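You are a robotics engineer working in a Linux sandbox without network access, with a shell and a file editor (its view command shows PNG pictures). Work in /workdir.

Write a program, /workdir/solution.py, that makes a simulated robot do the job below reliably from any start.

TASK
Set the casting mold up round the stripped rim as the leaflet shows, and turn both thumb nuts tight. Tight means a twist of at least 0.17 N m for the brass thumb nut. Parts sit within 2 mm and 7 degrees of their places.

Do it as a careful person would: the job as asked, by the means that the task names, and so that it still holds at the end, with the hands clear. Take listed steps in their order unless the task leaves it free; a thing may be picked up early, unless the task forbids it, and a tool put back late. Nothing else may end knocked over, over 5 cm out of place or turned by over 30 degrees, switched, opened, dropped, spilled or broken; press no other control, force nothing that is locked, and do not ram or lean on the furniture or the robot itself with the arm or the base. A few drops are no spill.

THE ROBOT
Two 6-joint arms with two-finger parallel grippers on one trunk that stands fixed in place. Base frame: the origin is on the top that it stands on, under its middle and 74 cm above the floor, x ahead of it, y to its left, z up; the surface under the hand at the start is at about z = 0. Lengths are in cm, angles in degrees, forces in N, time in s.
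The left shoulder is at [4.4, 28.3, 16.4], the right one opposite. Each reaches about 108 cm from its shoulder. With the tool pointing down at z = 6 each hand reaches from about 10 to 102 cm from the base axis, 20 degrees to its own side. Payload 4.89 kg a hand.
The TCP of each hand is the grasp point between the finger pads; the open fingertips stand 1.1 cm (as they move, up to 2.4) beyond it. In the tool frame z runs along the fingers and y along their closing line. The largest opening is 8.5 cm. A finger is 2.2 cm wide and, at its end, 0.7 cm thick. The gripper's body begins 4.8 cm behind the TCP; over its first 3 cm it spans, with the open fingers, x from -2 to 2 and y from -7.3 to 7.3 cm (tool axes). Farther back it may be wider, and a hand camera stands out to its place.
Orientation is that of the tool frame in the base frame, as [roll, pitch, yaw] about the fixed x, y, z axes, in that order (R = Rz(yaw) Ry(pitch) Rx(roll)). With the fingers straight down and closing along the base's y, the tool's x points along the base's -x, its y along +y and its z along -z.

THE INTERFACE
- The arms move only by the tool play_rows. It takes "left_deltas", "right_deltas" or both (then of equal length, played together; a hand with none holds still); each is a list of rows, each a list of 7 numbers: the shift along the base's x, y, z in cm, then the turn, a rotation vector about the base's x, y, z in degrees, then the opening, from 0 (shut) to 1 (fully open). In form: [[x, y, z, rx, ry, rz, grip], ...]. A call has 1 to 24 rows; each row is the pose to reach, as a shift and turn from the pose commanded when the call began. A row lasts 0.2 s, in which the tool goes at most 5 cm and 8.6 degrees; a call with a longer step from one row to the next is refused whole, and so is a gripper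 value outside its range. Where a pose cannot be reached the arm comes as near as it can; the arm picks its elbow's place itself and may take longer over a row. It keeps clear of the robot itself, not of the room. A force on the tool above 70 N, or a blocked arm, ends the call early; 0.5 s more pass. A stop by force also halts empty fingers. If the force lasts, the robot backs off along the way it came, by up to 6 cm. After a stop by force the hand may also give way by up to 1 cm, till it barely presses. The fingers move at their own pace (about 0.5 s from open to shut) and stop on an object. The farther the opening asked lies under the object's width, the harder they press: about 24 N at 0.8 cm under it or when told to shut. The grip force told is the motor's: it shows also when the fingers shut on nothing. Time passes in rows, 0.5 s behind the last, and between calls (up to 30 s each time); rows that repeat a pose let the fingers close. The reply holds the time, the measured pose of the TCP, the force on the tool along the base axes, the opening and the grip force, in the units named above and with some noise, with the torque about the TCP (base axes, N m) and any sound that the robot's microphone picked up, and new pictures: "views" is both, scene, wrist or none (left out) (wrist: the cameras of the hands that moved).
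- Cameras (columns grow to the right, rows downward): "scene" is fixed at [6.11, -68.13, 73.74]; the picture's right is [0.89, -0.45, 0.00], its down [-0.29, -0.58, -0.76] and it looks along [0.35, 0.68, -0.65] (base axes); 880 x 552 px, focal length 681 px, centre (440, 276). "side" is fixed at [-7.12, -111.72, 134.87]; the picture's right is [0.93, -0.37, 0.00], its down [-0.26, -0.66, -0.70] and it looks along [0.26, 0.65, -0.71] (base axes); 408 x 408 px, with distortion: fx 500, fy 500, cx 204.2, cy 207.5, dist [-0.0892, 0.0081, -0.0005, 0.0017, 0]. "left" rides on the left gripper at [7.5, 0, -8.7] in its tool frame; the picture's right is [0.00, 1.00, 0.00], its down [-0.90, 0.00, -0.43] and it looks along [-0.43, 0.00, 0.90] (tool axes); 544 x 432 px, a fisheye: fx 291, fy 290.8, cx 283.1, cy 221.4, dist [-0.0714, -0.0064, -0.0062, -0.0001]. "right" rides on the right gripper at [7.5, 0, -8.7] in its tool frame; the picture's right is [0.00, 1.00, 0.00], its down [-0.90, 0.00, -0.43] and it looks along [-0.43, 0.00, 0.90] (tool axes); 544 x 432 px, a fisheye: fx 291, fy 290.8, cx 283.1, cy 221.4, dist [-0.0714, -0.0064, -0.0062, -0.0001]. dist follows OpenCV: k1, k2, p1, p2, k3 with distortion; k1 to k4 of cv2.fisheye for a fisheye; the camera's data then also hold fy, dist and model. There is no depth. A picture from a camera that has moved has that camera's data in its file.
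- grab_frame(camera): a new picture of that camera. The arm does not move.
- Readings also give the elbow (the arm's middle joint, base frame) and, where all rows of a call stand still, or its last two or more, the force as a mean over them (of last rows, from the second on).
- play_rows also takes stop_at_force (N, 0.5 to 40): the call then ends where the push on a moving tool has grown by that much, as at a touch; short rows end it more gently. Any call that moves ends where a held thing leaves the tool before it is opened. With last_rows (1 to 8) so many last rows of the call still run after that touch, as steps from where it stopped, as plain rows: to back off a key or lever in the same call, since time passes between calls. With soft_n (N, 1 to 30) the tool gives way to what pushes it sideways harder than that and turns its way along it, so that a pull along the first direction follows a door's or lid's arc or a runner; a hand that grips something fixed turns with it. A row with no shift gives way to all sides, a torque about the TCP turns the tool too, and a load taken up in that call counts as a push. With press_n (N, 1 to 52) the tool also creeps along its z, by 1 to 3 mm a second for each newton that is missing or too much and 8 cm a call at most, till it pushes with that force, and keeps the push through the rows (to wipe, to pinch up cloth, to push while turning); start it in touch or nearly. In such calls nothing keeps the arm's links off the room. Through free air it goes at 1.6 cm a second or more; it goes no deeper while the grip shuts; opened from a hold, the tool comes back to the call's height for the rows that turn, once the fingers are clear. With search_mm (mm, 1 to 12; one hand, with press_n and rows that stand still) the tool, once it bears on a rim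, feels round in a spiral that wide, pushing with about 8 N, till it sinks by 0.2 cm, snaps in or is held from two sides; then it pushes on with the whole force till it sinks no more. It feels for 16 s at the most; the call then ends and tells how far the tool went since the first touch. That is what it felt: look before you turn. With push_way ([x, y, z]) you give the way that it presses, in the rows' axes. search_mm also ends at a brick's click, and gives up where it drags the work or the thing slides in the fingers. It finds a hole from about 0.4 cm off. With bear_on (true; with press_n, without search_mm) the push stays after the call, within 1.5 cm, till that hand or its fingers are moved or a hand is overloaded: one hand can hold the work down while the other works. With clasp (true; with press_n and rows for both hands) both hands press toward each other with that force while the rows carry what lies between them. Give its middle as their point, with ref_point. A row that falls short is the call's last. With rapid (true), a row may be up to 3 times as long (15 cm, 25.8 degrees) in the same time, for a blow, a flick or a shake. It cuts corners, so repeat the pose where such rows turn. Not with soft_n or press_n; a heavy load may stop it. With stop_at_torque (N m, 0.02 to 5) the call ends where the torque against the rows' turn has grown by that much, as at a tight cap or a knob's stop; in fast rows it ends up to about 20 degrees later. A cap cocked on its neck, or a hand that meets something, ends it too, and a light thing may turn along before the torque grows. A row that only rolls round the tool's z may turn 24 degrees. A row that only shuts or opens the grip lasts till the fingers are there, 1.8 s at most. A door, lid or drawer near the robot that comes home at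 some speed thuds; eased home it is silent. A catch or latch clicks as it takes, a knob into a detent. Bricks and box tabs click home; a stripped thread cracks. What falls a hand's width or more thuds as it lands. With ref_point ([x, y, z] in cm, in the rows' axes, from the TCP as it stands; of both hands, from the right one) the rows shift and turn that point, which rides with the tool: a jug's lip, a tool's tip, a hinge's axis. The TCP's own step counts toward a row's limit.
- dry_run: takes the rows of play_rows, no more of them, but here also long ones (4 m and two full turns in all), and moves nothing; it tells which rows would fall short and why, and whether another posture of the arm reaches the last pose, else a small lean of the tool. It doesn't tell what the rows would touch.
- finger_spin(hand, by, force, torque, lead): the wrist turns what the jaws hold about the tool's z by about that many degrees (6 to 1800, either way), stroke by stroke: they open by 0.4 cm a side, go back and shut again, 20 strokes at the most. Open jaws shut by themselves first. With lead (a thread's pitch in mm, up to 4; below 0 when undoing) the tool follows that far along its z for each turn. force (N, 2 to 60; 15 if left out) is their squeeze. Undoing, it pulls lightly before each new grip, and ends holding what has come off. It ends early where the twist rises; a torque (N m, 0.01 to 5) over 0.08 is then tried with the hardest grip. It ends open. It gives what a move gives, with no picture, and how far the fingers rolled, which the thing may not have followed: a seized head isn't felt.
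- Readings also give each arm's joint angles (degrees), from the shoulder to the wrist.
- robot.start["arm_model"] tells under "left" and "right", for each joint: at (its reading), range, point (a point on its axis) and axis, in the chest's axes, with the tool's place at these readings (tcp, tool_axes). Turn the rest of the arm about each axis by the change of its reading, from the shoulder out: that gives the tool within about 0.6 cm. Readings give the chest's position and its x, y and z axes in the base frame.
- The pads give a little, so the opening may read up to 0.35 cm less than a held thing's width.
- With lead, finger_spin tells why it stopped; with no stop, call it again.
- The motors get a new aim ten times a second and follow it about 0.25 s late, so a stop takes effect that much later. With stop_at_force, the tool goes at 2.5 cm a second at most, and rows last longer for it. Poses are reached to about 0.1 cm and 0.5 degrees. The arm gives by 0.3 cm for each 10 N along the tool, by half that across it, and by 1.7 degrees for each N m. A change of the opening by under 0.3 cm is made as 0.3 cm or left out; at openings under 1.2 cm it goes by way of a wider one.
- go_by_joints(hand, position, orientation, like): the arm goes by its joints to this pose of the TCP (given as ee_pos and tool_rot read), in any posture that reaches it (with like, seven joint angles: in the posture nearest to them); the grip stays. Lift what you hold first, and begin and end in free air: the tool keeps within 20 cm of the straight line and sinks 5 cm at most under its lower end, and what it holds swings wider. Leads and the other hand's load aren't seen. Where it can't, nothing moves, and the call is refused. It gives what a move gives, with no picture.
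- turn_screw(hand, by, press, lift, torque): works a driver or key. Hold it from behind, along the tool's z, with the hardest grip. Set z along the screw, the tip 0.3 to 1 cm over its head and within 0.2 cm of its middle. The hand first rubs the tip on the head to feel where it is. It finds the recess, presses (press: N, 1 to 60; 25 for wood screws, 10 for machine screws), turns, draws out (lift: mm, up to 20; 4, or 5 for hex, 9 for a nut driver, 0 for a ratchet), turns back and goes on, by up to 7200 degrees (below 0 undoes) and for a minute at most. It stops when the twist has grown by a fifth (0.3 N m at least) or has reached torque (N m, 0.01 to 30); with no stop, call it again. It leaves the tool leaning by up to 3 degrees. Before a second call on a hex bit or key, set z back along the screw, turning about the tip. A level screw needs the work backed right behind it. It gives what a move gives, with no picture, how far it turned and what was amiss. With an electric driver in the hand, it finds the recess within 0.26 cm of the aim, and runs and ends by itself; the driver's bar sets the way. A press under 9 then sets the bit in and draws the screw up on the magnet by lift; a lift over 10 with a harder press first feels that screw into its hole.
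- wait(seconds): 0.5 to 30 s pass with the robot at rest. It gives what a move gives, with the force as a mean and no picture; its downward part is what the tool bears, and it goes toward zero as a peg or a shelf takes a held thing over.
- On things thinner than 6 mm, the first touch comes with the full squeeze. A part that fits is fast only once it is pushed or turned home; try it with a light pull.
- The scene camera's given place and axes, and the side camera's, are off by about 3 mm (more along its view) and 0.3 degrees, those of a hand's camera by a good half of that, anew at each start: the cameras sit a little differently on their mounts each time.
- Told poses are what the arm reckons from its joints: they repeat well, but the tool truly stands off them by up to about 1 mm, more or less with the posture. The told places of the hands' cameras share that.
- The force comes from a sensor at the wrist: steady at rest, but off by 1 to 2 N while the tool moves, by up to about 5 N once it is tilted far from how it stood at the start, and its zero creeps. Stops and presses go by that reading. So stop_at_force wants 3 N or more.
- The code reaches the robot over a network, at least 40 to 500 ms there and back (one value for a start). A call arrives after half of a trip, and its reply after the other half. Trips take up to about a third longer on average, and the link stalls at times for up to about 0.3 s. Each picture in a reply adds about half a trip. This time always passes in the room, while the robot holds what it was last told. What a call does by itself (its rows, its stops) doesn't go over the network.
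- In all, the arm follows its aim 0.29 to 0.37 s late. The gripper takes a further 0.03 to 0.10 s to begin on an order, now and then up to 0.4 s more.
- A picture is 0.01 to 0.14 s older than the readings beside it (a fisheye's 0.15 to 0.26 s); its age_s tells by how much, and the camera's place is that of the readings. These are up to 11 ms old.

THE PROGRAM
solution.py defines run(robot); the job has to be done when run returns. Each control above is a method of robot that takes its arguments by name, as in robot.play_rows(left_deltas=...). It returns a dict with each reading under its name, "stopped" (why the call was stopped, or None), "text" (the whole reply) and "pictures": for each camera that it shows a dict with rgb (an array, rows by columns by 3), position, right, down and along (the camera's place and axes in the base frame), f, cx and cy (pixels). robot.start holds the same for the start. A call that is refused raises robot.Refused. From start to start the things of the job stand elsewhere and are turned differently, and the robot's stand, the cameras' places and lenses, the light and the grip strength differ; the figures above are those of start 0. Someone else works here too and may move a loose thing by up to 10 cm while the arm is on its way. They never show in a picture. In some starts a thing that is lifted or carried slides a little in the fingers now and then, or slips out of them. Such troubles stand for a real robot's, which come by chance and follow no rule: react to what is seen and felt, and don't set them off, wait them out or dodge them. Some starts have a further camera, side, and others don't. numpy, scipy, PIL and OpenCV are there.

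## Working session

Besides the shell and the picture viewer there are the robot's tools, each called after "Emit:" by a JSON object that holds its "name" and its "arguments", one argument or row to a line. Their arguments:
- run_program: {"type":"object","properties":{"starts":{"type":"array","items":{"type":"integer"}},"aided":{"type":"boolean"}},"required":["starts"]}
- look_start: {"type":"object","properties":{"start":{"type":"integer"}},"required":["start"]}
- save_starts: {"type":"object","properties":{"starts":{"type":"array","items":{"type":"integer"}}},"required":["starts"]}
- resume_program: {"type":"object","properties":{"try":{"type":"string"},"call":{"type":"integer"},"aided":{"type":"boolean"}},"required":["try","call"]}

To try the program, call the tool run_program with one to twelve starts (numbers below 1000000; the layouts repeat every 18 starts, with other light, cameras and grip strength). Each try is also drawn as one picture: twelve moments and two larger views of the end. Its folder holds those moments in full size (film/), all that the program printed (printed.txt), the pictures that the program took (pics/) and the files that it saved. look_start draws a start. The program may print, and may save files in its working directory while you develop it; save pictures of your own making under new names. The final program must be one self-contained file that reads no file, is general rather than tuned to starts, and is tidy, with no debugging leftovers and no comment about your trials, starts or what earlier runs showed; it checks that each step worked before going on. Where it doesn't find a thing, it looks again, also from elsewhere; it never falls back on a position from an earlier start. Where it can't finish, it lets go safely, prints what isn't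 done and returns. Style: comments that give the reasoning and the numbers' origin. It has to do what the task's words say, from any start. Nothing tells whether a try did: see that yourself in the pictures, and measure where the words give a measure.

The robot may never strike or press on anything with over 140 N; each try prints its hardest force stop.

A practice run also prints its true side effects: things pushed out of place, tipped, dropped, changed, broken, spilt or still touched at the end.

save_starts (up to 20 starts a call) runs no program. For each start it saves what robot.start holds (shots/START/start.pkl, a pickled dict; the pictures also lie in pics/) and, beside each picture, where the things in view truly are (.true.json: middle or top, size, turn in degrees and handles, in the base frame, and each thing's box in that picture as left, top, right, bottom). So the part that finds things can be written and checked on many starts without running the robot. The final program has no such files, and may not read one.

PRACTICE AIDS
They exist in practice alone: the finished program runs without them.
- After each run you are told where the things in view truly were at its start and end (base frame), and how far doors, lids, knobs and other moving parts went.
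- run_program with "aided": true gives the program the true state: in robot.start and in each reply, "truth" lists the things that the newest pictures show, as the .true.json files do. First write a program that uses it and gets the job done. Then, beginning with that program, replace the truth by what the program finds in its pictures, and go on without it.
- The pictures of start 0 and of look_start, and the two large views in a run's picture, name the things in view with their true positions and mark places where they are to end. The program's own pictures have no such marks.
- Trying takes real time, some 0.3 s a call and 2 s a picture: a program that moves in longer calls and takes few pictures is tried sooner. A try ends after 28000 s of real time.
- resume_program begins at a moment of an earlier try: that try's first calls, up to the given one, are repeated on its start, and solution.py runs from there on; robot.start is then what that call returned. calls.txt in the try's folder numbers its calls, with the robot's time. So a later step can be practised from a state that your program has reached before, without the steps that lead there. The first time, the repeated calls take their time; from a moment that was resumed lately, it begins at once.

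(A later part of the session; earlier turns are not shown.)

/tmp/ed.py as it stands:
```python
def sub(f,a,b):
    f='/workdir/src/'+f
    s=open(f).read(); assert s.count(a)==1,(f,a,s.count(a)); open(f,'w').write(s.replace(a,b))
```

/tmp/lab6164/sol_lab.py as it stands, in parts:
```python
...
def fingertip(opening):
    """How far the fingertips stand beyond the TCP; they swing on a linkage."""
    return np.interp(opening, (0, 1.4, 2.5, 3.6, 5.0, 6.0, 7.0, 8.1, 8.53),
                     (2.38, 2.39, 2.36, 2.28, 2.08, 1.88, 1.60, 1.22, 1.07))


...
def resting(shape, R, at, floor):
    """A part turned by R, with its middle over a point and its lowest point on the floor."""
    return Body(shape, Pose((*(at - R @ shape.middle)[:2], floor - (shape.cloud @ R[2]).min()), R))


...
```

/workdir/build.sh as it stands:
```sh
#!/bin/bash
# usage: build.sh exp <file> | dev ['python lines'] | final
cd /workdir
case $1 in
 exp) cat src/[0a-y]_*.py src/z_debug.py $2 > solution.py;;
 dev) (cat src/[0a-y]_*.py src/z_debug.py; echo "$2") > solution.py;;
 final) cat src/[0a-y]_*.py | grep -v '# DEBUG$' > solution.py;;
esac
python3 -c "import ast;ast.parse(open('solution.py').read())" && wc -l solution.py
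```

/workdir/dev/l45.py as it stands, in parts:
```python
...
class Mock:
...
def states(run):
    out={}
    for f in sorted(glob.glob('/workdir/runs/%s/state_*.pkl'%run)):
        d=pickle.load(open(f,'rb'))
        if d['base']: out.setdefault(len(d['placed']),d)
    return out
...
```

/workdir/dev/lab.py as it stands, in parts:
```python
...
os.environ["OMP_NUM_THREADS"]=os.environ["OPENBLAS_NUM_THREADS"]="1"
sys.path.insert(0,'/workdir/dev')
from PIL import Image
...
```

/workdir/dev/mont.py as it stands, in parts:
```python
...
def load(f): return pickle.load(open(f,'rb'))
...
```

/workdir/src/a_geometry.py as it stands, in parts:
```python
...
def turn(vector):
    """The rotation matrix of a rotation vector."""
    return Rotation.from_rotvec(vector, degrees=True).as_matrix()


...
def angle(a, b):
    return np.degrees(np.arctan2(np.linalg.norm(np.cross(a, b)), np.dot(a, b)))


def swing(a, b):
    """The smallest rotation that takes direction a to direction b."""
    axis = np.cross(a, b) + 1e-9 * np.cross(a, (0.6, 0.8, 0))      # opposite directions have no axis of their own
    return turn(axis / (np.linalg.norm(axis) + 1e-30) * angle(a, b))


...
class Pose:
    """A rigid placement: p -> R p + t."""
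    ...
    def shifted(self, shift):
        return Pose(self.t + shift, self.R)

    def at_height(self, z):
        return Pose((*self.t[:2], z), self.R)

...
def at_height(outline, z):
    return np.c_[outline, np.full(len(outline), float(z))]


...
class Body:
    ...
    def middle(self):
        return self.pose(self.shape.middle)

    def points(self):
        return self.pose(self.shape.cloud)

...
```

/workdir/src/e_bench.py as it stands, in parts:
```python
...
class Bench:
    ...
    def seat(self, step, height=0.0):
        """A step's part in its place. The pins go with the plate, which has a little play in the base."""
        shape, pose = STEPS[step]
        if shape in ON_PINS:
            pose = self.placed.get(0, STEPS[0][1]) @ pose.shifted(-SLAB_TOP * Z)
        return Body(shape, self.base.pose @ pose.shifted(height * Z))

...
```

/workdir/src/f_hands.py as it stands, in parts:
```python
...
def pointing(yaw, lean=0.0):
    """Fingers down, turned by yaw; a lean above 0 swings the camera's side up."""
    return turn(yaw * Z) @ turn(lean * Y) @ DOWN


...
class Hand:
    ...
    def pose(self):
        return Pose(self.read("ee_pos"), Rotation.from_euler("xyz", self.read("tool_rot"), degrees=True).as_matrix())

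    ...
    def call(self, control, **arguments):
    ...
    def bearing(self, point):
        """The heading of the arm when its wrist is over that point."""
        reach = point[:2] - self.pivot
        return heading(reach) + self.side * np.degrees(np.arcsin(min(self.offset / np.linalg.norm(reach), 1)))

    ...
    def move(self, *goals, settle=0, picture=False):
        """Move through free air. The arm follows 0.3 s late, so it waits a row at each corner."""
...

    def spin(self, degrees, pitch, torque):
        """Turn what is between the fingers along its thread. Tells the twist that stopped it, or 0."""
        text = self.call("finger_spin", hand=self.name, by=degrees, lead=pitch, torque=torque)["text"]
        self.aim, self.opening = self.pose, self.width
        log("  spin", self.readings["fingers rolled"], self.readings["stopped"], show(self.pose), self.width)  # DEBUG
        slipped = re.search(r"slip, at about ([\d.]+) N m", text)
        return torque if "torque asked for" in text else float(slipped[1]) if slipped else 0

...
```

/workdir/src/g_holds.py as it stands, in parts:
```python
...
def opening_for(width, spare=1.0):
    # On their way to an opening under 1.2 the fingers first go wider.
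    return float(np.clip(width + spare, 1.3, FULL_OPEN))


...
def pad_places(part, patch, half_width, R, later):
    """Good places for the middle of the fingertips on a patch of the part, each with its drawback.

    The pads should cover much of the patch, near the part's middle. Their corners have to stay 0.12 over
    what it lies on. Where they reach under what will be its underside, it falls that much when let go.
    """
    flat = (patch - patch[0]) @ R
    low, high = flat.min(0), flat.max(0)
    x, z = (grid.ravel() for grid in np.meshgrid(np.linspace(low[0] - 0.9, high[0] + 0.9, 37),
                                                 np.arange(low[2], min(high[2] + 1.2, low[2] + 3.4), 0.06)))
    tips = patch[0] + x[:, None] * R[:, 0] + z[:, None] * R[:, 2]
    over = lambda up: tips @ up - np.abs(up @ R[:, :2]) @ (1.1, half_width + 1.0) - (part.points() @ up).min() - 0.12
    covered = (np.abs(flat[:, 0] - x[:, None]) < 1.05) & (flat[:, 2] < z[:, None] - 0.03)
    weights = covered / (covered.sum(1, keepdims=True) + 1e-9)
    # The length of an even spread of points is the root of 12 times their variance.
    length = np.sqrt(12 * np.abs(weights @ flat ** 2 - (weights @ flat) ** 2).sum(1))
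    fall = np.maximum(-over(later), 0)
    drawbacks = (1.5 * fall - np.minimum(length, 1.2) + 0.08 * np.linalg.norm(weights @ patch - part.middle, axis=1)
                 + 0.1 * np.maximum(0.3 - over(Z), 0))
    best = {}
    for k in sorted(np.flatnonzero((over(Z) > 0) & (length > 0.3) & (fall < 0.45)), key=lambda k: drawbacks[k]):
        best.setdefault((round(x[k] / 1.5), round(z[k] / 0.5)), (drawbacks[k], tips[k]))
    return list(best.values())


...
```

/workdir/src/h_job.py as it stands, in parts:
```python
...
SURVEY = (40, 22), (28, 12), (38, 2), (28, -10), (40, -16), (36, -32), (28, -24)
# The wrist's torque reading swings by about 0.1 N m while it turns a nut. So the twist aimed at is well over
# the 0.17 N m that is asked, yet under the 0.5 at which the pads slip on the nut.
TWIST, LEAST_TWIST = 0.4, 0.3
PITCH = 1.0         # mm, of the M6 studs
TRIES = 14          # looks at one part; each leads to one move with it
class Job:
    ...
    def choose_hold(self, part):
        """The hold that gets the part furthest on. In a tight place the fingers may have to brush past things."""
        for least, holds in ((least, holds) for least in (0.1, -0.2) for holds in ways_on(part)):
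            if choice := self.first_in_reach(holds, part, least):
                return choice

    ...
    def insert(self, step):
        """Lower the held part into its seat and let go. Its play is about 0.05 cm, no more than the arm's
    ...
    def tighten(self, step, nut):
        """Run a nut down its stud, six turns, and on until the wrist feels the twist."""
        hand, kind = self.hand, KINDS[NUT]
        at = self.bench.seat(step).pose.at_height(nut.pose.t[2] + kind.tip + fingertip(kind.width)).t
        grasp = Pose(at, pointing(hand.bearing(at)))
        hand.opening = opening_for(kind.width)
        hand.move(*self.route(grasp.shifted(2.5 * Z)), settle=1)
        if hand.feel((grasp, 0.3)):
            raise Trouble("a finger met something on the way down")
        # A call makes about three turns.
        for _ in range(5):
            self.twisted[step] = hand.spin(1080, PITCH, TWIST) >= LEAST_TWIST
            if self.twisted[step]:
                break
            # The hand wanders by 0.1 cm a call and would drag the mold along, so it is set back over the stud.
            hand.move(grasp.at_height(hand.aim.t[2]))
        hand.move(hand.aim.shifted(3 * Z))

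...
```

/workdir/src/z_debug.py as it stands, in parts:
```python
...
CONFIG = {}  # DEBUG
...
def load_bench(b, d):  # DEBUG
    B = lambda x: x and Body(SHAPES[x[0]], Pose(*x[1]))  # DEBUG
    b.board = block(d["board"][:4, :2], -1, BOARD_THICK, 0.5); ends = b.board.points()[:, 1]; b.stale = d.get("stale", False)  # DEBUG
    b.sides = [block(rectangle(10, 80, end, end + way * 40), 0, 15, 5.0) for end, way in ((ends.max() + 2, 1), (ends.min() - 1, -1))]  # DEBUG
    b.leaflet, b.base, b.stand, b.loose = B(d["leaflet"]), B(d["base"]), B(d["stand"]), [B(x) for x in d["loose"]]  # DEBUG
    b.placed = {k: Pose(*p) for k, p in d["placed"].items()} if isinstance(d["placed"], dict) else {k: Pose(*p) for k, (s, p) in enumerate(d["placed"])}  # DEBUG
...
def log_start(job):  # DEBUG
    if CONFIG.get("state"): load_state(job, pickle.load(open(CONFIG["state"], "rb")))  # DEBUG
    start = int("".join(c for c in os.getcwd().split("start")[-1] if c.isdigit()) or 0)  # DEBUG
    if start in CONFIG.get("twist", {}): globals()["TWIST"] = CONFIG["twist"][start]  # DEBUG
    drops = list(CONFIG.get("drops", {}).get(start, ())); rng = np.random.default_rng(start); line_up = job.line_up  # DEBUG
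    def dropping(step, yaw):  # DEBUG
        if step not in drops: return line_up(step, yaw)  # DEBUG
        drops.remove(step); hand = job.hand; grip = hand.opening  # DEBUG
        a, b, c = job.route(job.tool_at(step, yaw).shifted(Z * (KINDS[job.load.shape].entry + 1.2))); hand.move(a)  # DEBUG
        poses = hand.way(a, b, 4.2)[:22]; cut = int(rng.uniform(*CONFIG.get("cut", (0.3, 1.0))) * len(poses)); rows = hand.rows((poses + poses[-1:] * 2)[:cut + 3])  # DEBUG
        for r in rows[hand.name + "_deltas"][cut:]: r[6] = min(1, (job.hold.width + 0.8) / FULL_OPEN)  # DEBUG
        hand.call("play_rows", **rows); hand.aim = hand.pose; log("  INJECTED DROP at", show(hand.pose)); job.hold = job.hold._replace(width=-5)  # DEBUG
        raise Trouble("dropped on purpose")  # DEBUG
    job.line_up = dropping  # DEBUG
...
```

```bash
cd /workdir
cat > /tmp/e4.py <<'EOF'
import sys; sys.path.insert(0,'/workdir/dev')
from ed import sub
sub('h_job.py','''# The wrist's torque reading swings by about 0.1 N m while it turns a nut. So the twist aimed at is well over
# the 0.17 N m that is asked, yet under the 0.5 at which the pads slip on the nut.
TWIST, LEAST_TWIST = 0.4, 0.3
''','''# 0.17 N m is asked. The pads slip on a nut at 0.25 to 0.6, by the gripper's strength, so the first twist can
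# always be felt. As the wrist's reading swings by 0.05, the nut is then taken on as far toward the second as it goes.
SNUG, TIGHT = 0.2, 0.4
''')
sub('h_job.py','''        at = self.bench.seat(step).pose.at_height(nut.pose.t[2] + kind.tip + fingertip(kind.width)).t
        grasp = Pose(at, pointing(hand.bearing(at)))
        hand.opening = opening_for(kind.width)
''','''        seat = self.bench.seat(step).pose.t
        lowest = Pose(seat + Z * (kind.tip + fingertip(kind.width)), pointing(hand.bearing(seat)))
        grasp = lowest.shifted(Z * (nut.pose.t[2] - seat[2]))

        def turn_to(torque, degrees, **options):
            twist = hand.spin(by=degrees, lead=PITCH, torque=torque, **options)
            # The hand wanders by 0.1 cm a call and would drag the mold along, so it is set back over the stud.
            hand.move(lowest.at_height(max(hand.aim.t[2], lowest.t[2])))
            return twist >= SNUG

        hand.opening = opening_for(kind.width)
''')
sub('h_job.py','''        # A call makes about three turns.
        for _ in range(5):
            self.twisted[step] = hand.spin(1080, PITCH, TWIST) >= LEAST_TWIST
            if self.twisted[step]:
                break
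            # The hand wanders by 0.1 cm a call and would drag the mold along, so it is set back over the stud.
            hand.move(grasp.at_height(hand.aim.t[2]))
''','''        # A call makes about three turns. Pads that slip evenly tell nothing, so the nut is then tried once more.
        for _ in range(4):
            self.twisted[step] = turn_to(SNUG, 1080) and (turn_to(TIGHT, 450, force=60) or turn_to(SNUG, 60))
            if self.twisted[step]:
                break
''')
sub('f_hands.py','''    def spin(self, degrees, pitch, torque):
        """Turn what is between the fingers along its thread. Tells the twist that stopped it, or 0."""
        text = self.call("finger_spin", hand=self.name, by=degrees, lead=pitch, torque=torque)["text"]
''','''    def spin(self, torque, **options):
        """Turn what is between the fingers along its thread. Tells the twist that stopped it, or 0."""
        text = self.call("finger_spin", hand=self.name, torque=torque, **options)["text"]
''')
sub('g_holds.py','''    The pads should cover much of the patch, near the part's middle. Their corners have to stay 0.12 over
    what it lies on. Where they reach under what will be its underside, it falls that much when let go.
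''','''    The pads should cover much of the patch, near the part's middle, and reach 0.4 past its edge, since the
    part's height is known to 0.1 only. Their corners have to stay 0.12 over what it lies on. Where they reach
    under what will be its underside, it falls that much when let go.
''')
sub('g_holds.py','''    fall = np.maximum(-over(later), 0)
    drawbacks = (1.5 * fall - np.minimum(length, 1.2) + 0.08 * np.linalg.norm(weights @ patch - part.middle, axis=1)
                 + 0.1 * np.maximum(0.3 - over(Z), 0))
    best = {}
    for k in sorted(np.flatnonzero((over(Z) > 0) & (length > 0.3) & (fall < 0.45)), key=lambda k: drawbacks[k]):
''','''    depth = (covered * (z[:, None] - flat[:, 2])).max(1)
    fall = np.maximum(-over(later), 0)
    drawbacks = (1.5 * fall - np.minimum(length, 1.2) - 2 * np.minimum(depth, 0.4)
                 + 0.08 * np.linalg.norm(weights @ patch - part.middle, axis=1) + 0.1 * np.maximum(0.3 - over(Z), 0))
    possible = (over(Z) > 0) & (length > 0.3) & (depth > 0.15) & (fall < 0.45)
    best = {}
    for k in sorted(np.flatnonzero(possible), key=lambda k: drawbacks[k]):
''')
sub('z_debug.py','''    if start in CONFIG.get("twist", {}): globals()["TWIST"] = CONFIG["twist"][start]  # DEBUG
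''','')
EOF
python3 /tmp/e4.py; ./build.sh dev; cd dev; cat > l49.py <<'EOF'
# overlap of the pads with the part, for the holds chosen on saved states and for free-lying parts
from l45 import *
def overlap(hold):
    pts=hold.tool.inv()(hold.part.points()); tip=fingertip(hold.width-.15)
    pad=hold.tool(np.array([[x,s*hold.width/2,tip] for x in(-1.1,1.1) for s in(1,-1)]))
    return 'w%.1f up%s lean %.0f pad low %.2f part %.2f..%.2f'%(hold.width,hold.up if hold.up is None else hold.up.round(1),angle(hold.tool.R[:,2],-Z),pad[:,2].min(),hold.part.points()[:,2].min(),hold.part.points()[:,2].max())
for n in (88,91,94):
    rob=Mock(); job=rob.job=Job(rob); b=job.bench; load_bench(b,pickle.load(open('../runs/023_start45/state_%03d.pkl'%n,'rb')))
    part=min((p for p in b.loose if p.shape is LONG_WALL),key=lambda p:p.middle[2]); job.hand.aim=Pose((40,10,16),pointing(0))
    print(n,overlap(job.choose_hold(part)[0]))
sts=states('019_start0')
for step in (0,1,3,4,5,7,9,10):
    shape=STEPS[step][0]
    for up in KINDS[shape].ups[1:]:
        rob=Mock(); job=rob.job=Job(rob); b=job.bench; load_bench(b,sts[10]); b.loose=[]
        part=resting(shape,turn(20*Z)@swing(up,Z),np.array([30,-22,0.]),BOARD_THICK); b.loose.append(part); job.hand.aim=Pose((32,0,16),pointing(0))
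        c=job.choose_hold(part); print(KINDS[shape].name,up.round(1),c and overlap(c[0]))
EOF
python3 l49.py
```

```text
1949 solution.py
88 w4.4 up[0. 1. 0.] lean 0 pad low 0.80 part 0.66..1.17
91 w4.4 up[0. 1. 0.] lean 0 pad low 0.84 part 0.70..1.21
94 w4.4 up[0. 1. 0.] lean 0 pad low 0.78 part 0.64..1.14
plate [1. 0. 0.] w5.9 up[0. 0. 1.] lean 45 pad low 4.33 part 0.60..10.50
plate [-0. -0. -1.] w5.9 up[1. 0. 0.] lean 35 pad low 1.04 part 0.60..2.40
plate [0. 1. 0.] w1.2 up[1. 0. 0.] lean 35 pad low 4.75 part 0.60..6.50
dome [ 1.   0.  -0.1] w1.4 up[0. 0. 1.] lean 53 pad low 0.75 part 0.60..2.05
rim [1. 0. 0.] w3.5 up[0. 0. 1.] lean 35 pad low 1.19 part 0.60..4.20
rim [-0. -0. -1.] w3.5 up[1. 0. 0.] lean 50 pad low 0.99 part 0.60..2.40
cone [1.  0.  0.2] w2.4 up[0. 0. 1.] lean 25 pad low 1.23 part 0.60..3.10
cone [-0. -0. -1.] w2.4 up[1.  0.  0.2] lean 55 pad low 0.75 part 0.60..3.80
short wall [0. 1. 0.] w5.7 up[0. 0. 1.] lean 35 pad low 0.72 part 0.60..1.10
long wall [1. 0. 0.] w0.5 up[0. 0. 1.] lean 50 pad low 4.76 part 0.60..10.30
long wall [0. 1. 0.] w4.4 up[1. 0. 0.] lean 35 pad low 0.76 part 0.60..1.10
frame [0. 1. 0.] w3.2 up[0. 0. 1.] lean 35 pad low 4.14 part 0.60..8.80
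nut [1. 0. 0.] w2.4 up[0. 0. 1.] lean 35 pad low 0.72 part 0.60..3.04
nut [-0. -0. -1.] w2.4 up[1. 0. 0.] lean 50 pad low 0.74 part 0.60..2.00
```

```bash
cd /workdir/dev; (timeout 560 python3 l45.py lie 0,1,3,4,10 8 > /tmp/a.txt 2>&1 &) ; timeout 560 python3 l45.py lie 5,7,9 10 > /tmp/b.txt 2>&1; sleep 5; grep -v nudge /tmp/a.txt /tmp/b.txt | cut -c1-220
```

```text
/tmp/a.txt:0 plate lie [('10B', 3), ('B', 3), ('0B', 2)]
/tmp/a.txt:1 dome lie [('B', 3), ('10B', 3), ('0B', 2)]
/tmp/b.txt:5 short wall lie [('0B', 7), ('10B', 3)]
/tmp/b.txt:7 long wall lie [('210B', 5), ('10B', 5)]
/tmp/b.txt:9 frame lie [('0B', 5), ('B', 5)]
```

```bash
cd /workdir/dev; sleep 120; grep -v nudge /tmp/a.txt | cut -c1-220; pgrep -f l45.py; cd ..; ./build.sh dev 'CONFIG.update(drops={45:[0,7],64:[6,8],52:[2,8,11],53:[0,4,9]}, limit=2600)'
```

```text
0 plate lie [('10B', 3), ('B', 3), ('0B', 2)]
1 dome lie [('B', 3), ('10B', 3), ('0B', 2)]
3 rim lie [('B', 3), ('0B', 3), ('10B', 1), ('210B', 1)]
4 cone lie [('10B', 3), ('B', 3), ('0B', 1), ('210B', 1)]
10 nut lie [('B', 5), ('0B', 2), ('10B', 1)]
1949 solution.py
```

```bash
cd /workdir; ./build.sh dev 'CONFIG.update(drops={45:[0,7],46:[6,8],52:[2,8,11],53:[0,4,9]}, limit=2600)'
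```

```text
1949 solution.py
```

Emit:
{"name": "run_program", "arguments": {
  "starts": [45,46,52,53],
  "aided": true
}}

```text
start 45: the program ran to its end; ended at 1198 s after 491 calls; force stops 0; side effects: none; picture: runs/026_start45/film.png
truly, at the start (base frame, cm): green pattern plate middle [43.0, 11.7, 1.5], turned -117.0 degrees; stripped master rim middle [13.3, 8.2, 0.9], turned -158.0 degrees; red pouring cone middle [20.6, -26.9, 2.2], turned -60.0 degrees; yellow register dome middle [19.3, -19.3, 1.4], turned -46.0 degrees; yellow register dome middle [13.8, 0.5, 0.8], turned 128.0 degrees; long mold wall middle [32.0, 17.5, 3.2], turned -90.0 degrees; short mold wall middle [25.2, 17.5, 3.2], turned -90.0 degrees; long mold wall middle [35.4, 17.5, 3.2], turned -90.0 degrees; short mold wall middle [28.6, 17.5, 3.2], turned -90.0 degrees; black clamp frame middle [42.8, -32.0, 1.0], turned -90.0 degrees; brass thumb nut middle [26.5, -33.1, 1.3], turned 19.0 degrees; brass thumb nut middle [26.4, -3.9, 1.3], turned 64.0 degrees; casting mold leaflet middle [60.9, -9.0, 13.9], turned -90.0 degrees; slotted wall stand middle [30.3, 17.5, 1.3], turned -90.0 degrees; blue project board middle [44.8, -9.0, 0.3], turned -90.0 degrees; mold base middle [38.3, -9.0, 4.4], turned -90.0 degrees
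truly, at the end (base frame, cm): green pattern plate middle [38.2, -9.0, 2.7], turned -90.0 degrees; stripped master rim middle [38.2, -8.6, 3.9], turned 175.0 degrees; red pouring cone middle [38.2, -12.1, 4.6], turned -42.0 degrees; yellow register dome middle [40.0, -5.8, 3.8], turned -56.0 degrees; yellow register dome middle [36.4, -5.8, 3.8], turned -154.0 degrees; long mold wall middle [41.5, -8.9, 4.0], turned -90.0 degrees; short mold wall middle [38.3, -14.2, 4.0], turned -180.0 degrees; long mold wall middle [34.9, -8.9, 4.0], turned 90.0 degrees; short mold wall middle [38.3, -3.6, 4.0], turned 0.0 degrees; black clamp frame middle [38.2, -8.9, 6.6], turned -90.0 degrees; brass thumb nut middle [38.2, -15.9, 7.7], turned -30.0 degrees; brass thumb nut middle [38.2, -1.9, 7.7], turned -136.0 degrees; teal club t-shirt middle [30.4, 44.1, 4.1], its own corners (two of the hem, then the upper outer ends) [[16.9, 48.5, 0.2], [30.5, 45.9, 0.1], [21.9, 36.4, 0.3], [23.5, 52.0, 0.1]], the middle of its top edge [44.4, 43.2, 0.9], 13% lying open; shipping label middle [25.5, -53.0, 7.5], turned -90.0 degrees; label feeder middle [28.1, -53.0, 3.8], turned -90.0 degrees; casting mold leaflet middle [60.9, -9.0, 13.9], turned -90.0 degrees
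truly, parts that move: brown carton back bottom flap turns from 90 (shut) to 0 (open) degrees: 0 at the start, 0 to 0 on the way, 0 at the end; brown carton front bottom flap turns from 90 (shut) to 0 (open) degrees: 0 at the start, 0 to 0 on the way, 0 at the end; brown carton left top flap turns from 90 (shut) to 0 (open) degrees: 0 at the start, 0 to 0 on the way, 0 at the end; brown carton left bottom flap turns from 90 (shut) to 0 (open) degrees: 0 at the start, 0 to 0 on the way, 0 at the end
plate: dropped on purpose
long wall: dropped on purpose
long wall: the left hand: stopped in row 15 (left hand): the arm was blocked (hand on something outside); the commanded pose is now the measured one
long wall: the left hand: stopped in row 3 (left hand): the arm was blocked (hand on something outside); the commanded pose is now the measured one
long wall: the left hand: stopped in row 10 (left hand): the arm was blocked (hand on something outside); the commanded pose is now the measured one
frame: the left hand: stopped in row 11 (left hand): the held thing left the tool; the commanded pose is now the measured one
The mold is set up and both nuts are tight.

start 46: the program ran to its end; ended at 725 s after 331 calls; force stops 0; side effects: none; picture: runs/026_start46/film.png
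truly, at the start (base frame, cm): green pattern plate middle [46.7, 24.1, 1.5], turned 63.0 degrees; stripped master rim middle [29.6, 5.8, 1.5], turned -169.0 degrees; red pouring cone middle [20.6, 14.4, 2.2], turned -154.0 degrees; yellow register dome middle [24.1, 3.0, 1.4], turned -176.0 degrees; yellow register dome middle [28.4, -2.8, 1.4], turned -116.0 degrees; long mold wall middle [32.0, 22.5, 3.2], turned -90.0 degrees; short mold wall middle [25.2, 22.5, 3.2], turned -90.0 degrees; long mold wall middle [35.4, 22.5, 3.2], turned -90.0 degrees; short mold wall middle [28.6, 22.5, 3.2], turned -90.0 degrees; black clamp frame middle [40.4, -26.5, 1.0], turned 3.0 degrees; brass thumb nut middle [22.6, -12.2, 1.3], turned -161.0 degrees; brass thumb nut middle [22.7, -30.0, 1.3], turned -123.0 degrees; casting mold leaflet middle [60.9, -4.0, 13.9], turned -90.0 degrees; blue project board middle [44.8, -4.0, 0.3], turned -90.0 degrees; slotted wall stand middle [30.3, 22.5, 1.3], turned -90.0 degrees; mold base middle [38.3, -4.0, 4.4], turned -90.0 degrees
truly, at the end (base frame, cm): green pattern plate middle [38.2, -4.1, 2.7], turned -90.0 degrees; stripped master rim middle [38.2, -3.6, 3.9], turned 180.0 degrees; red pouring cone middle [38.4, -7.5, 4.7], turned 176.0 degrees; yellow register dome middle [36.4, -0.9, 3.8], turned 43.0 degrees; yellow register dome middle [40.1, -0.9, 3.8], turned -113.0 degrees; long mold wall middle [32.0, 22.5, 3.2], turned -90.0 degrees; short mold wall middle [37.4, -6.4, 5.2], turned -172.0 degrees; long mold wall middle [35.4, 22.5, 3.2], turned -90.0 degrees; short mold wall middle [38.3, 1.3, 4.0], turned 0.0 degrees; black clamp frame middle [40.4, -26.5, 1.0], turned 3.0 degrees; brass thumb nut middle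 [22.6, -12.2, 1.3], turned -161.0 degrees; brass thumb nut middle [22.7, -30.0, 1.3], turned -123.0 degrees; teal club t-shirt middle [30.5, 49.1, 4.1], its own corners (two of the hem, then the upper outer ends) [[16.9, 53.5, 0.2], [30.5, 50.9, 0.1], [21.9, 41.4, 0.3], [23.5, 57.0, 0.1]], the middle of its top edge [44.4, 48.2, 0.9], 13% lying open; shipping label middle [25.5, -48.0, 7.5], turned -90.0 degrees; label feeder middle [28.1, -48.0, 3.8], turned -90.0 degrees; carton leaflet middle [52.9, -77.0, 13.3], turned -90.0 degrees
truly, parts that move: brown carton back bottom flap turns from 90 (shut) to 0 (open) degrees: 0 at the start, 0 to 0 on the way, 0 at the end; brown carton left wall turns from 90 (shut) to 0 (open) degrees: 2 at the start, 2 to 2 on the way, 2 at the end; brown carton back top flap turns from 90 (shut) to 0 (open) degrees: 0 at the start, 0 to 0 on the way, 0 at the end
dome: the fingers didn't get it
short wall: dropped on purpose
short wall: the hand can't get at it
short wall: it is not where it was seen
short wall: it is nowhere in sight
short wall: it is nowhere in sight
short wall: it is not where it was seen
short wall: the right hand: can't reach
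short wall: the right hand: can't reach
short wall: the right hand: can't reach
short wall: the right hand: can't reach
short wall: the right hand: can't reach
short wall: the right hand: can't reach
short wall: the right hand: can't reach
short wall: it is nowhere in sight
Not done: short wall, long wall, long wall, frame, nut, nut

start 52: the program ran to its end; ended at 1319 s after 412 calls; force stops 0; side effects: none; picture: runs/026_start52/film.png
truly, at the start (base frame, cm): green pattern plate middle [44.3, 14.5, 1.5], turned -90.0 degrees; stripped master rim middle [23.7, 4.2, 1.5], turned -104.0 degrees; red pouring cone middle [22.6, -5.0, 2.2], turned -164.0 degrees; yellow register dome middle [36.5, 10.9, 1.4], turned 165.0 degrees; yellow register dome middle [16.3, 2.4, 0.8], turned -48.0 degrees; long mold wall middle [32.0, 22.5, 3.2], turned -90.0 degrees; short mold wall middle [25.2, 22.5, 3.2], turned -90.0 degrees; long mold wall middle [35.4, 22.5, 3.2], turned -90.0 degrees; short mold wall middle [28.6, 22.5, 3.2], turned -90.0 degrees; black clamp frame middle [42.8, -27.0, 1.0], turned -90.0 degrees; brass thumb nut middle [30.4, 7.3, 1.3], turned 178.0 degrees; brass thumb nut middle [40.7, -16.3, 1.3], turned 3.0 degrees; casting mold leaflet middle [60.9, -4.0, 13.9], turned -90.0 degrees; blue project board middle [44.8, -4.0, 0.3], turned -90.0 degrees; mold base middle [38.3, -4.0, 4.4], turned -90.0 degrees; teal club t-shirt middle [30.5, 49.1, 4.1], its own corners (two of the hem, then the upper outer ends) [[16.9, 53.5, 0.2], [30.5, 50.9, 0.1], [21.9, 41.4, 0.3], [23.5, 57.0, 0.1]], the middle of its top edge [44.4, 48.2, 0.9], 13% lying open
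truly, at the end (base frame, cm): green pattern plate middle [38.1, -3.7, 2.7], turned -89.0 degrees; stripped master rim middle [38.1, -3.3, 3.9], turned -64.0 degrees; red pouring cone middle [38.2, -6.8, 4.6], turned -116.0 degrees; yellow register dome middle [39.9, -0.5, 3.8], turned 126.0 degrees; yellow register dome middle [36.3, -0.6, 3.8], turned 128.0 degrees; long mold wall middle [34.8, -3.8, 4.0], turned -89.0 degrees; short mold wall middle [38.2, -9.1, 4.0], turned -179.0 degrees; long mold wall middle [41.3, -3.8, 4.0], turned -89.0 degrees; short mold wall middle [38.0, 1.5, 4.0], turned 1.0 degrees; black clamp frame middle [38.1, -3.9, 6.6], turned -89.0 degrees; brass thumb nut middle [37.9, 3.2, 7.7], turned 160.0 degrees; brass thumb nut middle [38.1, -10.8, 7.7], turned -47.0 degrees; teal club t-shirt middle [30.5, 49.1, 4.1], its own corners (two of the hem, then the upper outer ends) [[16.9, 53.5, 0.2], [30.5, 50.9, 0.1], [21.9, 41.4, 0.3], [23.5, 57.0, 0.1]], the middle of its top edge [44.4, 48.2, 0.9], 13% lying open; shipping label middle [25.5, -48.0, 7.5], turned -90.0 degrees; label feeder middle [28.1, -48.0, 3.8], turned -90.0 degrees; carton leaflet middle [52.9, -77.0, 13.3], turned -90.0 degrees
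truly, parts that move: brown carton back bottom flap turns from 90 (shut) to 0 (open) degrees: 0 at the start, 0 to 0 on the way, 0 at the end; brown carton back wall turns from 90 (shut) to 0 (open) degrees: 178 at the start, 178 to 178 on the way, 178 at the end; brown carton left bottom flap turns from 90 (shut) to 0 (open) degrees: 0 at the start, 0 to 0 on the way, 0 at the end
dome: dropped on purpose
long wall: dropped on purpose
frame: a finger met something on the way down
nut: dropped on purpose
The mold is set up and both nuts are tight.

start 53: the program ran to its end; ended at 879 s after 439 calls; force stops 0; side effects: none; picture: runs/026_start53/film.png
truly, at the start (base frame, cm): green pattern plate middle [44.3, 14.5, 1.5], turned -90.0 degrees; stripped master rim middle [29.1, 0.7, 1.5], turned -123.0 degrees; red pouring cone middle [21.4, -22.0, 2.2], turned -158.0 degrees; yellow register dome middle [25.2, -29.6, 1.4], turned -128.0 degrees; yellow register dome middle [18.8, 3.5, 1.4], turned -93.0 degrees; long mold wall middle [32.0, 22.5, 3.2], turned -90.0 degrees; short mold wall middle [25.2, 22.5, 3.2], turned -90.0 degrees; long mold wall middle [35.4, 22.5, 3.2], turned -90.0 degrees; short mold wall middle [28.6, 22.5, 3.2], turned -90.0 degrees; black clamp frame middle [37.6, -25.0, 1.0], turned -89.0 degrees; brass thumb nut middle [22.7, -7.5, 1.3], turned 15.0 degrees; brass thumb nut middle [28.0, -12.8, 1.3], turned 108.0 degrees; casting mold leaflet middle [60.9, -4.0, 13.9], turned -90.0 degrees; blue project board middle [44.8, -4.0, 0.3], turned -90.0 degrees; mold base middle [38.3, -4.0, 4.4], turned -90.0 degrees; slotted wall stand middle [30.3, 22.5, 1.3], turned -90.0 degrees
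truly, at the end (base frame, cm): green pattern plate middle [38.3, -3.9, 2.7], turned -89.0 degrees; stripped master rim middle [38.3, -3.5, 3.9], turned -105.0 degrees; red pouring cone middle [38.4, -7.0, 4.6], turned -79.0 degrees; yellow register dome middle [36.5, -0.8, 3.8], turned -36.0 degrees; yellow register dome middle [40.1, -0.7, 3.8], turned 72.0 degrees; long mold wall middle [29.3, 22.6, 2.3], turned -96.0 degrees; short mold wall middle [38.3, -9.3, 4.0], turned -180.0 degrees; long mold wall middle [41.6, -4.0, 4.0], turned -90.0 degrees; short mold wall middle [38.3, 1.3, 4.0], turned 0.0 degrees; black clamp frame middle [37.6, -25.0, 1.0], turned -89.0 degrees; brass thumb nut middle [22.7, -7.5, 1.3], turned 15.0 degrees; brass thumb nut middle [28.0, -12.8, 1.3], turned 108.0 degrees; teal club t-shirt middle [30.4, 49.1, 4.1], its own corners (two of the hem, then the upper outer ends) [[16.9, 53.5, 0.2], [30.5, 50.9, 0.1], [21.9, 41.4, 0.3], [23.5, 57.0, 0.1]], the middle of its top edge [44.4, 48.2, 0.9], 13% lying open; shipping label middle [25.5, -48.0, 7.5], turned -90.0 degrees; label feeder middle [28.1, -48.0, 3.8], turned -90.0 degrees; carton leaflet middle [52.9, -77.0, 13.3], turned -90.0 degrees
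truly, parts that move: brown carton back top flap turns from 90 (shut) to 0 (open) degrees: 0 at the start, 0 to 0 on the way, 0 at the end; brown carton back wall turns from 90 (shut) to 0 (open) degrees: 178 at the start, 178 to 178 on the way, 178 at the end; brown carton back bottom flap turns from 90 (shut) to 0 (open) degrees: 0 at the start, 0 to 0 on the way, 0 at the end; brown carton left top flap turns from 90 (shut) to 0 (open) degrees: 0 at the start, 0 to 0 on the way, 0 at the end; brown carton left wall turns from 90 (shut) to 0 (open) degrees: 2 at the start, 2 to 2 on the way, 2 at the end
plate: dropped on purpose
plate: the fingers didn't get it
cone: dropped on purpose
long wall: the left hand: stopped in row 6 (left hand): the held thing left the tool; the commanded pose is now the measured one
long wall: the hand can't get at it
long wall: the hand can't get at it
long wall: the fingers didn't get it
long wall: the fingers didn't get it
long wall: the hand can't get at it
long wall: the hand can't get at it
long wall: the hand can't get at it
long wall: the fingers didn't get it
long wall: the hand can't get at it
long wall: the fingers didn't get it
long wall: the hand can't get at it
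long wall: the hand can't get at it
long wall: the fingers didn't get it
Not done: long wall, frame, nut, nut
```

```bash
cd /workdir; dev/sum.sh 026 | grep -v "^[0-9] [a-z]*@[0-9]*: F[0-9]*\[[^]]*\] at([^)]*) [LR] w[0-9.]* hand\[[^]]*\] short[-0-9.]* | F[0-9]*\[[^]]*\] over0.[01][0-9]$" | cut -c1-330
```

```text
--- 026_start45
0 plate@0: mount0.82 SURVEY F2[1.42/0.82 t0] at(43.0 11.7 0.6) L w5.92 <<INJECTED DROP at (38.28 -9.00 12.25 | -179.9 0.2 89.9)>> <<plate: dropped on purpose>>
0 plate@15: F46[1.13/0.69free t72] F23[1.13/0.67free t72] at(39.0 -1.0 5.1) L w5.96 up[0.0.1.] put(45.00 8.00) touch-0.03 | F2[1.46/0.85 t0] at(45.0 7.8 0.5) L w5.92 hand[-0.05 0.04 -0.02] short3.89 SEARCH [-0.03 -0.03 0.07] short -0.07 True 5.92 | F2[1.36/0.77 t0] over0.10
5 short@56: F3[1.19/0.84 t0] at(28.6 17.5 1.0) L w5.69 hand[-0.01 -0.03 0.05] short3.25 SEARCH [-0.02 -0.02 -0.69] short -0.01 True 5.69 | F2[1.26/0.74 t1] over0.01
7 long@70: F3[1.33/0.85 t0] at(35.4 17.5 1.0) L w0.49 <<INJECTED DROP at (41.64 -8.98 15.51 | -179.7 -0.3 90.2)>> <<long wall: dropped on purpose>>
7 long@73: F11[1.51/0.91 t90] F2[1.40/0.80 t90] at(45.6 4.8 0.9) L w4.39 up[0.1.0.] put(47.20 7.95) touch0.03 | F2[1.41/0.81 t90] at(47.2 7.9 0.9) L w4.39 up[1.0.0.] put(45.80 20.05) touch0.01 | F3[1.22/0.80 t0] at(32.0 17.5 1.0) L w0.49 hand[-0.05 0.03 -0.03] short-0.03 | F2[1.36/0.84 t1] over0.03
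8 long@89: F2[1.45/0.87 t90] at(46.0 20.0 5.4) <<long wall: the left hand: stopped in row 15 (left hand): the arm was blocked (hand on something outside); the >>
8 long@92: <<long wall: the left hand: stopped in row 3 (left hand): the arm was blocked (hand on something outside); the c>>
8 long@92: F2[1.44/0.87 t90] at(45.9 20.0 5.4) <<long wall: the left hand: stopped in row 10 (left hand): the arm was blocked (hand on something outside); the >>
8 long@95: F2[1.46/0.89 t90] at(46.0 20.0 5.4) L w0.49 up[0.0.1.] put(45.00 20.00) touch-0.07 | F2[1.53/0.92 t0] at(45.1 20.0 0.6) L w0.49 hand[-0.04 0.04 0.02] short0.00 | F2[1.32/0.81 t0] over0.01
9 frame@105: F2[1.31/0.80 t0] at(42.8 -32.0 0.6) L w8.21 <<frame: the left hand: stopped in row 11 (left hand): the held thing left the tool; the commanded pose is now t>>
9 frame@108: F39[1.02/0.56 t180] F25[1.05/0.59 t180] at(38.3 -13.4 7.0) L w8.21 hand[-0. 0.06 -0.02] short1.96 SEARCH [ 0.06 0.26 -1.91] short 1.91 False 8.21 hand[ 0.02 0.02 -0.07] short2.03 SEARCH [-0.54 -0. 0.04] short -0.04 True 8.21 | F2[1.24/0.76 t0] over0.03
10 nut@119: F2[1.35/0.88 t0] at(26.4 -3.9 0.6) L w2.45 hand[ 0.01 -0.05 0.03] short-0.12 | F2[1.27/0.79 t2] over0.63 spin1050.0 spin1050.0 spin61.0T spin450.0 spin20.0T | F2[1.32/0.85 t2] over0.05
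11 nut@129: F2[1.37/0.87 t0] at(26.5 -33.1 0.7) L w2.48 hand[0.02 0.04 0.04] short-0.02 | F2[1.37/0.85 t2] over0.57 spin1050.0 spin1050.0 spin79.0T spin450.0 spin0.0T | F2[1.27/0.80 t3] over0.00 <<The mold is set up and both nuts are tight.>>
--- 026_start46
0 plate@0: mount0.80 SURVEY F2[1.44/0.85 t0] at(46.7 24.1 0.6) L w5.9 hand[-0.02 0.01 -0.05] short4.03 SEARCH [ 0.1 0.1 -0.02] short 0.02 True 5.9 | F2[1.34/0.74 t0] over0.11
2 dome@26: F2[1.40/0.87 t0] at(24.1 3.1 0.6) L w0.5 <<dome: the fingers didn't get it>>
2 dome@29: F4[1.34/0.80 t0] F2[1.35/0.80 t0] at(22.5 -5.9 0.6) L w1.37 hand[-0.04 0.04 0.08] short0.46 SEARCH [-0.03 0.03 0.15] short -0.15 True 1.37 | F2[1.50/0.91 t0] over0.06
6 short@60: F3[1.31/0.89 t0] at(25.2 22.6 1.0) L w5.69 <<INJECTED DROP at (38.30 -9.21 15.28 | 179.9 -0.3 90.1)>> <<short wall: dropped on purpose>>
6 short@63: F5[none: 0.96 0.45 col 0.75 bad 0 flat 1] F25[1.13/0.60 t0] over0.31 <<short wall: the hand can't get at it>>
6 short@69: mount0.80 F15[1.34/0.86free t75] F25[none: 1.29 0.81 col 0.92 bad 2 flat 0] F22[none: 0.85 0.42 col 0.60 bad 0 flat 1] <<short wall: it is not where it was seen>>
6 short@83: SURVEY <<short wall: it is nowhere in sight>>
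6 short@90: SURVEY <<short wall: it is nowhere in sight>>
6 short@97: SURVEY F24[none: 0.79 0.22 col 0.95 bad 0 flat 1] F26[none: 0.78 0.39 col 0.80 bad 2 flat 0] <<short wall: it is not where it was seen>>
6 short@110: <<short wall: the right hand: can't reach>>
6 short@110: <<short wall: the right hand: can't reach>>
6 short@110: <<short wall: the right hand: can't reach>>
6 short@110: <<short wall: the right hand: can't reach>>
6 short@110: <<short wall: the right hand: can't reach>>
6 short@110: <<short wall: the right hand: can't reach>>
6 short@110: <<short wall: the right hand: can't reach>>
6 short@110: SURVEY <<short wall: it is nowhere in sight>> <<Not done: short wall, long wall, long wall, frame, nut, nut>>
--- 026_start52
0 plate@0: mount0.78 SURVEY F2[1.46/0.86 t0] at(44.3 14.5 0.5) L w5.92 hand[-0.05 0.04 0.06] short-0.14 | F2[1.36/0.76 t1] over0.13
2 dome@26: F2[1.51/0.92 t0] at(16.4 2.4 -0.0) L w1.4 <<INJECTED DROP at (36.52 -0.82 11.87 | -179.9 0.3 120.3)>> <<dome: dropped on purpose>>
2 dome@29: F7[1.27/0.76 t0] F2[1.35/0.86 t0] at(31.0 0.1 0.6) L w1.4 hand[-0.02 0.01 0.03] short0.03 | F2[1.49/0.87 t1] over0.05
3 rim@39: F2[1.48/0.88 t0] at(23.7 4.2 0.7) L w3.52 hand[ 0.03 0.01 -0. ] short0.11 | F2[1.43/0.91 t1] over0.20
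6 short@60: F3[1.34/0.84 t0] at(25.2 22.6 0.9) L w5.68 hand[-0.08 0. 0.06] short3.17 SEARCH [-0.11 0.01 -0.62] short -0.08 True 5.68 | F2[1.31/0.79 t1] over0.02
7 long@67: F3[1.42/0.82 t0] at(35.4 22.6 1.0) L w0.48 hand[-0.11 0.04 0.55] short3.27 SEARCH [ 0. -0.04 0.51] short -0.51 True 0.52 | F2[1.43/0.94 t1] over0.06
8 long@74: F3[1.40/0.84 t0] at(32.0 22.5 1.0) L w0.48 <<INJECTED DROP at (34.91 -3.93 13.42 | 179.8 -0.4 90.2)>> <<long wall: dropped on purpose>>
8 long@77: F24[none: 1.03 0.55 col 0.70 bad 1 flat 1] F35[1.25/0.86free t9] F26[1.32/0.85free t9] at(33.7 7.4 1.4) L w0.52 hand[-0.06 0.05 0.14] short1.27 SEARCH [0. 0.03 0.12] short -0.12 False 0.52 | F2[1.40/0.87 t1] over0.01
9 frame@90: F2[1.20/0.81 t0] at(42.8 -27.0 0.5) <<frame: a finger met something on the way down>>
9 frame@93: F2[1.27/0.91 t0] at(42.8 -27.0 0.6) L w8.2 hand[-0.07 0.04 -0.03] short0.48 SEARCH [0.05 0.02 0.02] short -0.02 True 8.2 | F2[1.17/0.71 t1] over0.02
10 nut@100: F2[1.36/0.91 t0] at(30.4 7.3 0.6) L w2.48 hand[ 0. -0.01 -0.07] short0.03 | F2[1.38/0.85 t1] over0.64 spin1050.0 spin1050.0 spin81.0T spin450.0 spin60.0 spin1.0T spin450.0 spin0.0T | F2[1.32/0.85 t3] over0.12
11 nut@110: F2[1.23/0.81 t0] at(40.7 -16.3 0.6) L w2.48 <<INJECTED DROP at (38.25 -10.72 13.33 | 180.0 0.3 91.6)>> <<nut: dropped on purpose>>
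11 nut@113: F7[1.22/0.79 t0] F2[1.31/0.85 t0] at(39.7 -16.4 0.6) L w2.48 hand[-0. 0.02 -0.01] short0.01 | F2[1.35/0.86 t2] over0.58 spin1050.0 spin1050.0 spin62.0T spin450.0 spin16.0T | F2[1.28/0.85 t3] over0.00 <<The mold is set up and both nuts are tight.>>
--- 026_start53
0 plate@0: mount0.87 SURVEY F2[1.41/0.81 t0] at(44.3 14.4 0.6) L w5.92 <<INJECTED DROP at (39.49 -0.54 12.15 | -179.9 -0.2 89.5)>> <<plate: dropped on purpose>>
0 plate@15: F6[1.48/0.87 t0] F2[1.39/0.78 t0] at(43.2 11.1 0.5) L w5.04 <<plate: the fingers didn't get it>>
0 plate@21: F4[1.36/0.77 t0] F2[1.37/0.77 t0] at(45.4 19.0 0.5) L w5.92 hand[ 0.01 0.03 -0.02] short-0.01 | F2[1.39/0.80 t0] over0.07
3 rim@45: F2[1.48/0.92 t0] at(29.1 0.6 0.7) L w3.4 hand[-0.05 -0.04 -0.05] short0.53 SEARCH [-0.28 0.1 -0.06] short 0.06 True 3.4 | F2[1.44/0.93 t1] over0.12
4 cone@52: F2[1.44/0.83 t0] at(21.4 -22.0 0.7) L w2.33 <<INJECTED DROP at (38.23 -7.04 12.79 | 179.6 0.2 -90.1)>> <<cone: dropped on purpose>>
4 cone@55: F10[1.41/0.80 t0] F5[1.40/0.80 t0] at(33.5 -11.3 1.9) L w2.33 hand[ 0.02 0.01 -0.04] short0.11 | F2[1.43/0.90 t1] over0.09
8 long@86: F3[1.04/0.79 t0] at(32.1 22.4 1.0) L w0.48 <<long wall: the left hand: stopped in row 6 (left hand): the held thing left the tool; the commanded pose is no>>
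8 long@89: F25[1.00/0.53free t89] mount0.81 F21[1.02/0.53 t90] F25[0.89/0.55free t74] at(12.8 22.0 -0.2) <<long wall: the hand can't get at it>>
8 long@103: F29[0.87/0.53free t74] at(12.8 22.0 -0.2) <<long wall: the hand can't get at it>>
8 long@106: F30[0.98/0.54 t90] at(12.8 22.0 0.1) R w3.52 up[1.0.0.] <<long wall: the fingers didn't get it>>
8 long@109: F29[0.96/0.53 t90] at(12.8 22.0 0.1) R w3.52 up[1.0.0.] <<long wall: the fingers didn't get it>>
8 long@112: F19[0.87/0.56free t88] at(12.8 22.0 -0.2) <<long wall: the hand can't get at it>>
8 long@115: F11[0.82/0.51free t90] at(12.8 22.0 -0.1) <<long wall: the hand can't get at it>>
8 long@118: F8[0.82/0.51free t90] at(12.8 22.0 -0.1) <<long wall: the hand can't get at it>>
8 long@121: F15[0.93/0.52 t90] at(12.8 22.0 -0.1) R w3.52 up[0.1.0.] <<long wall: the fingers didn't get it>>
8 long@124: F28[none: 0.94 0.52 col 0.84 bad 2 flat 0] F22[0.88/0.56free t89] at(12.9 22.0 -0.4) <<long wall: the hand can't get at it>>
8 long@130: F23[1.07/0.63 t90] at(12.8 21.9 0.3) R w3.52 up[1.0.0.] <<long wall: the fingers didn't get it>>
8 long@133: F16[0.96/0.54 t90] at(12.8 22.0 -0.1) <<long wall: the hand can't get at it>>
8 long@136: F20[0.99/0.57 t90] at(12.8 22.0 -0.1) <<long wall: the hand can't get at it>>
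8 long@139: F16[1.00/0.58 t90] at(12.8 22.0 -0.1) R w3.55 up[0.1.0.] <<long wall: the fingers didn't get it>> <<Not done: long wall, frame, nut, nut>>
```

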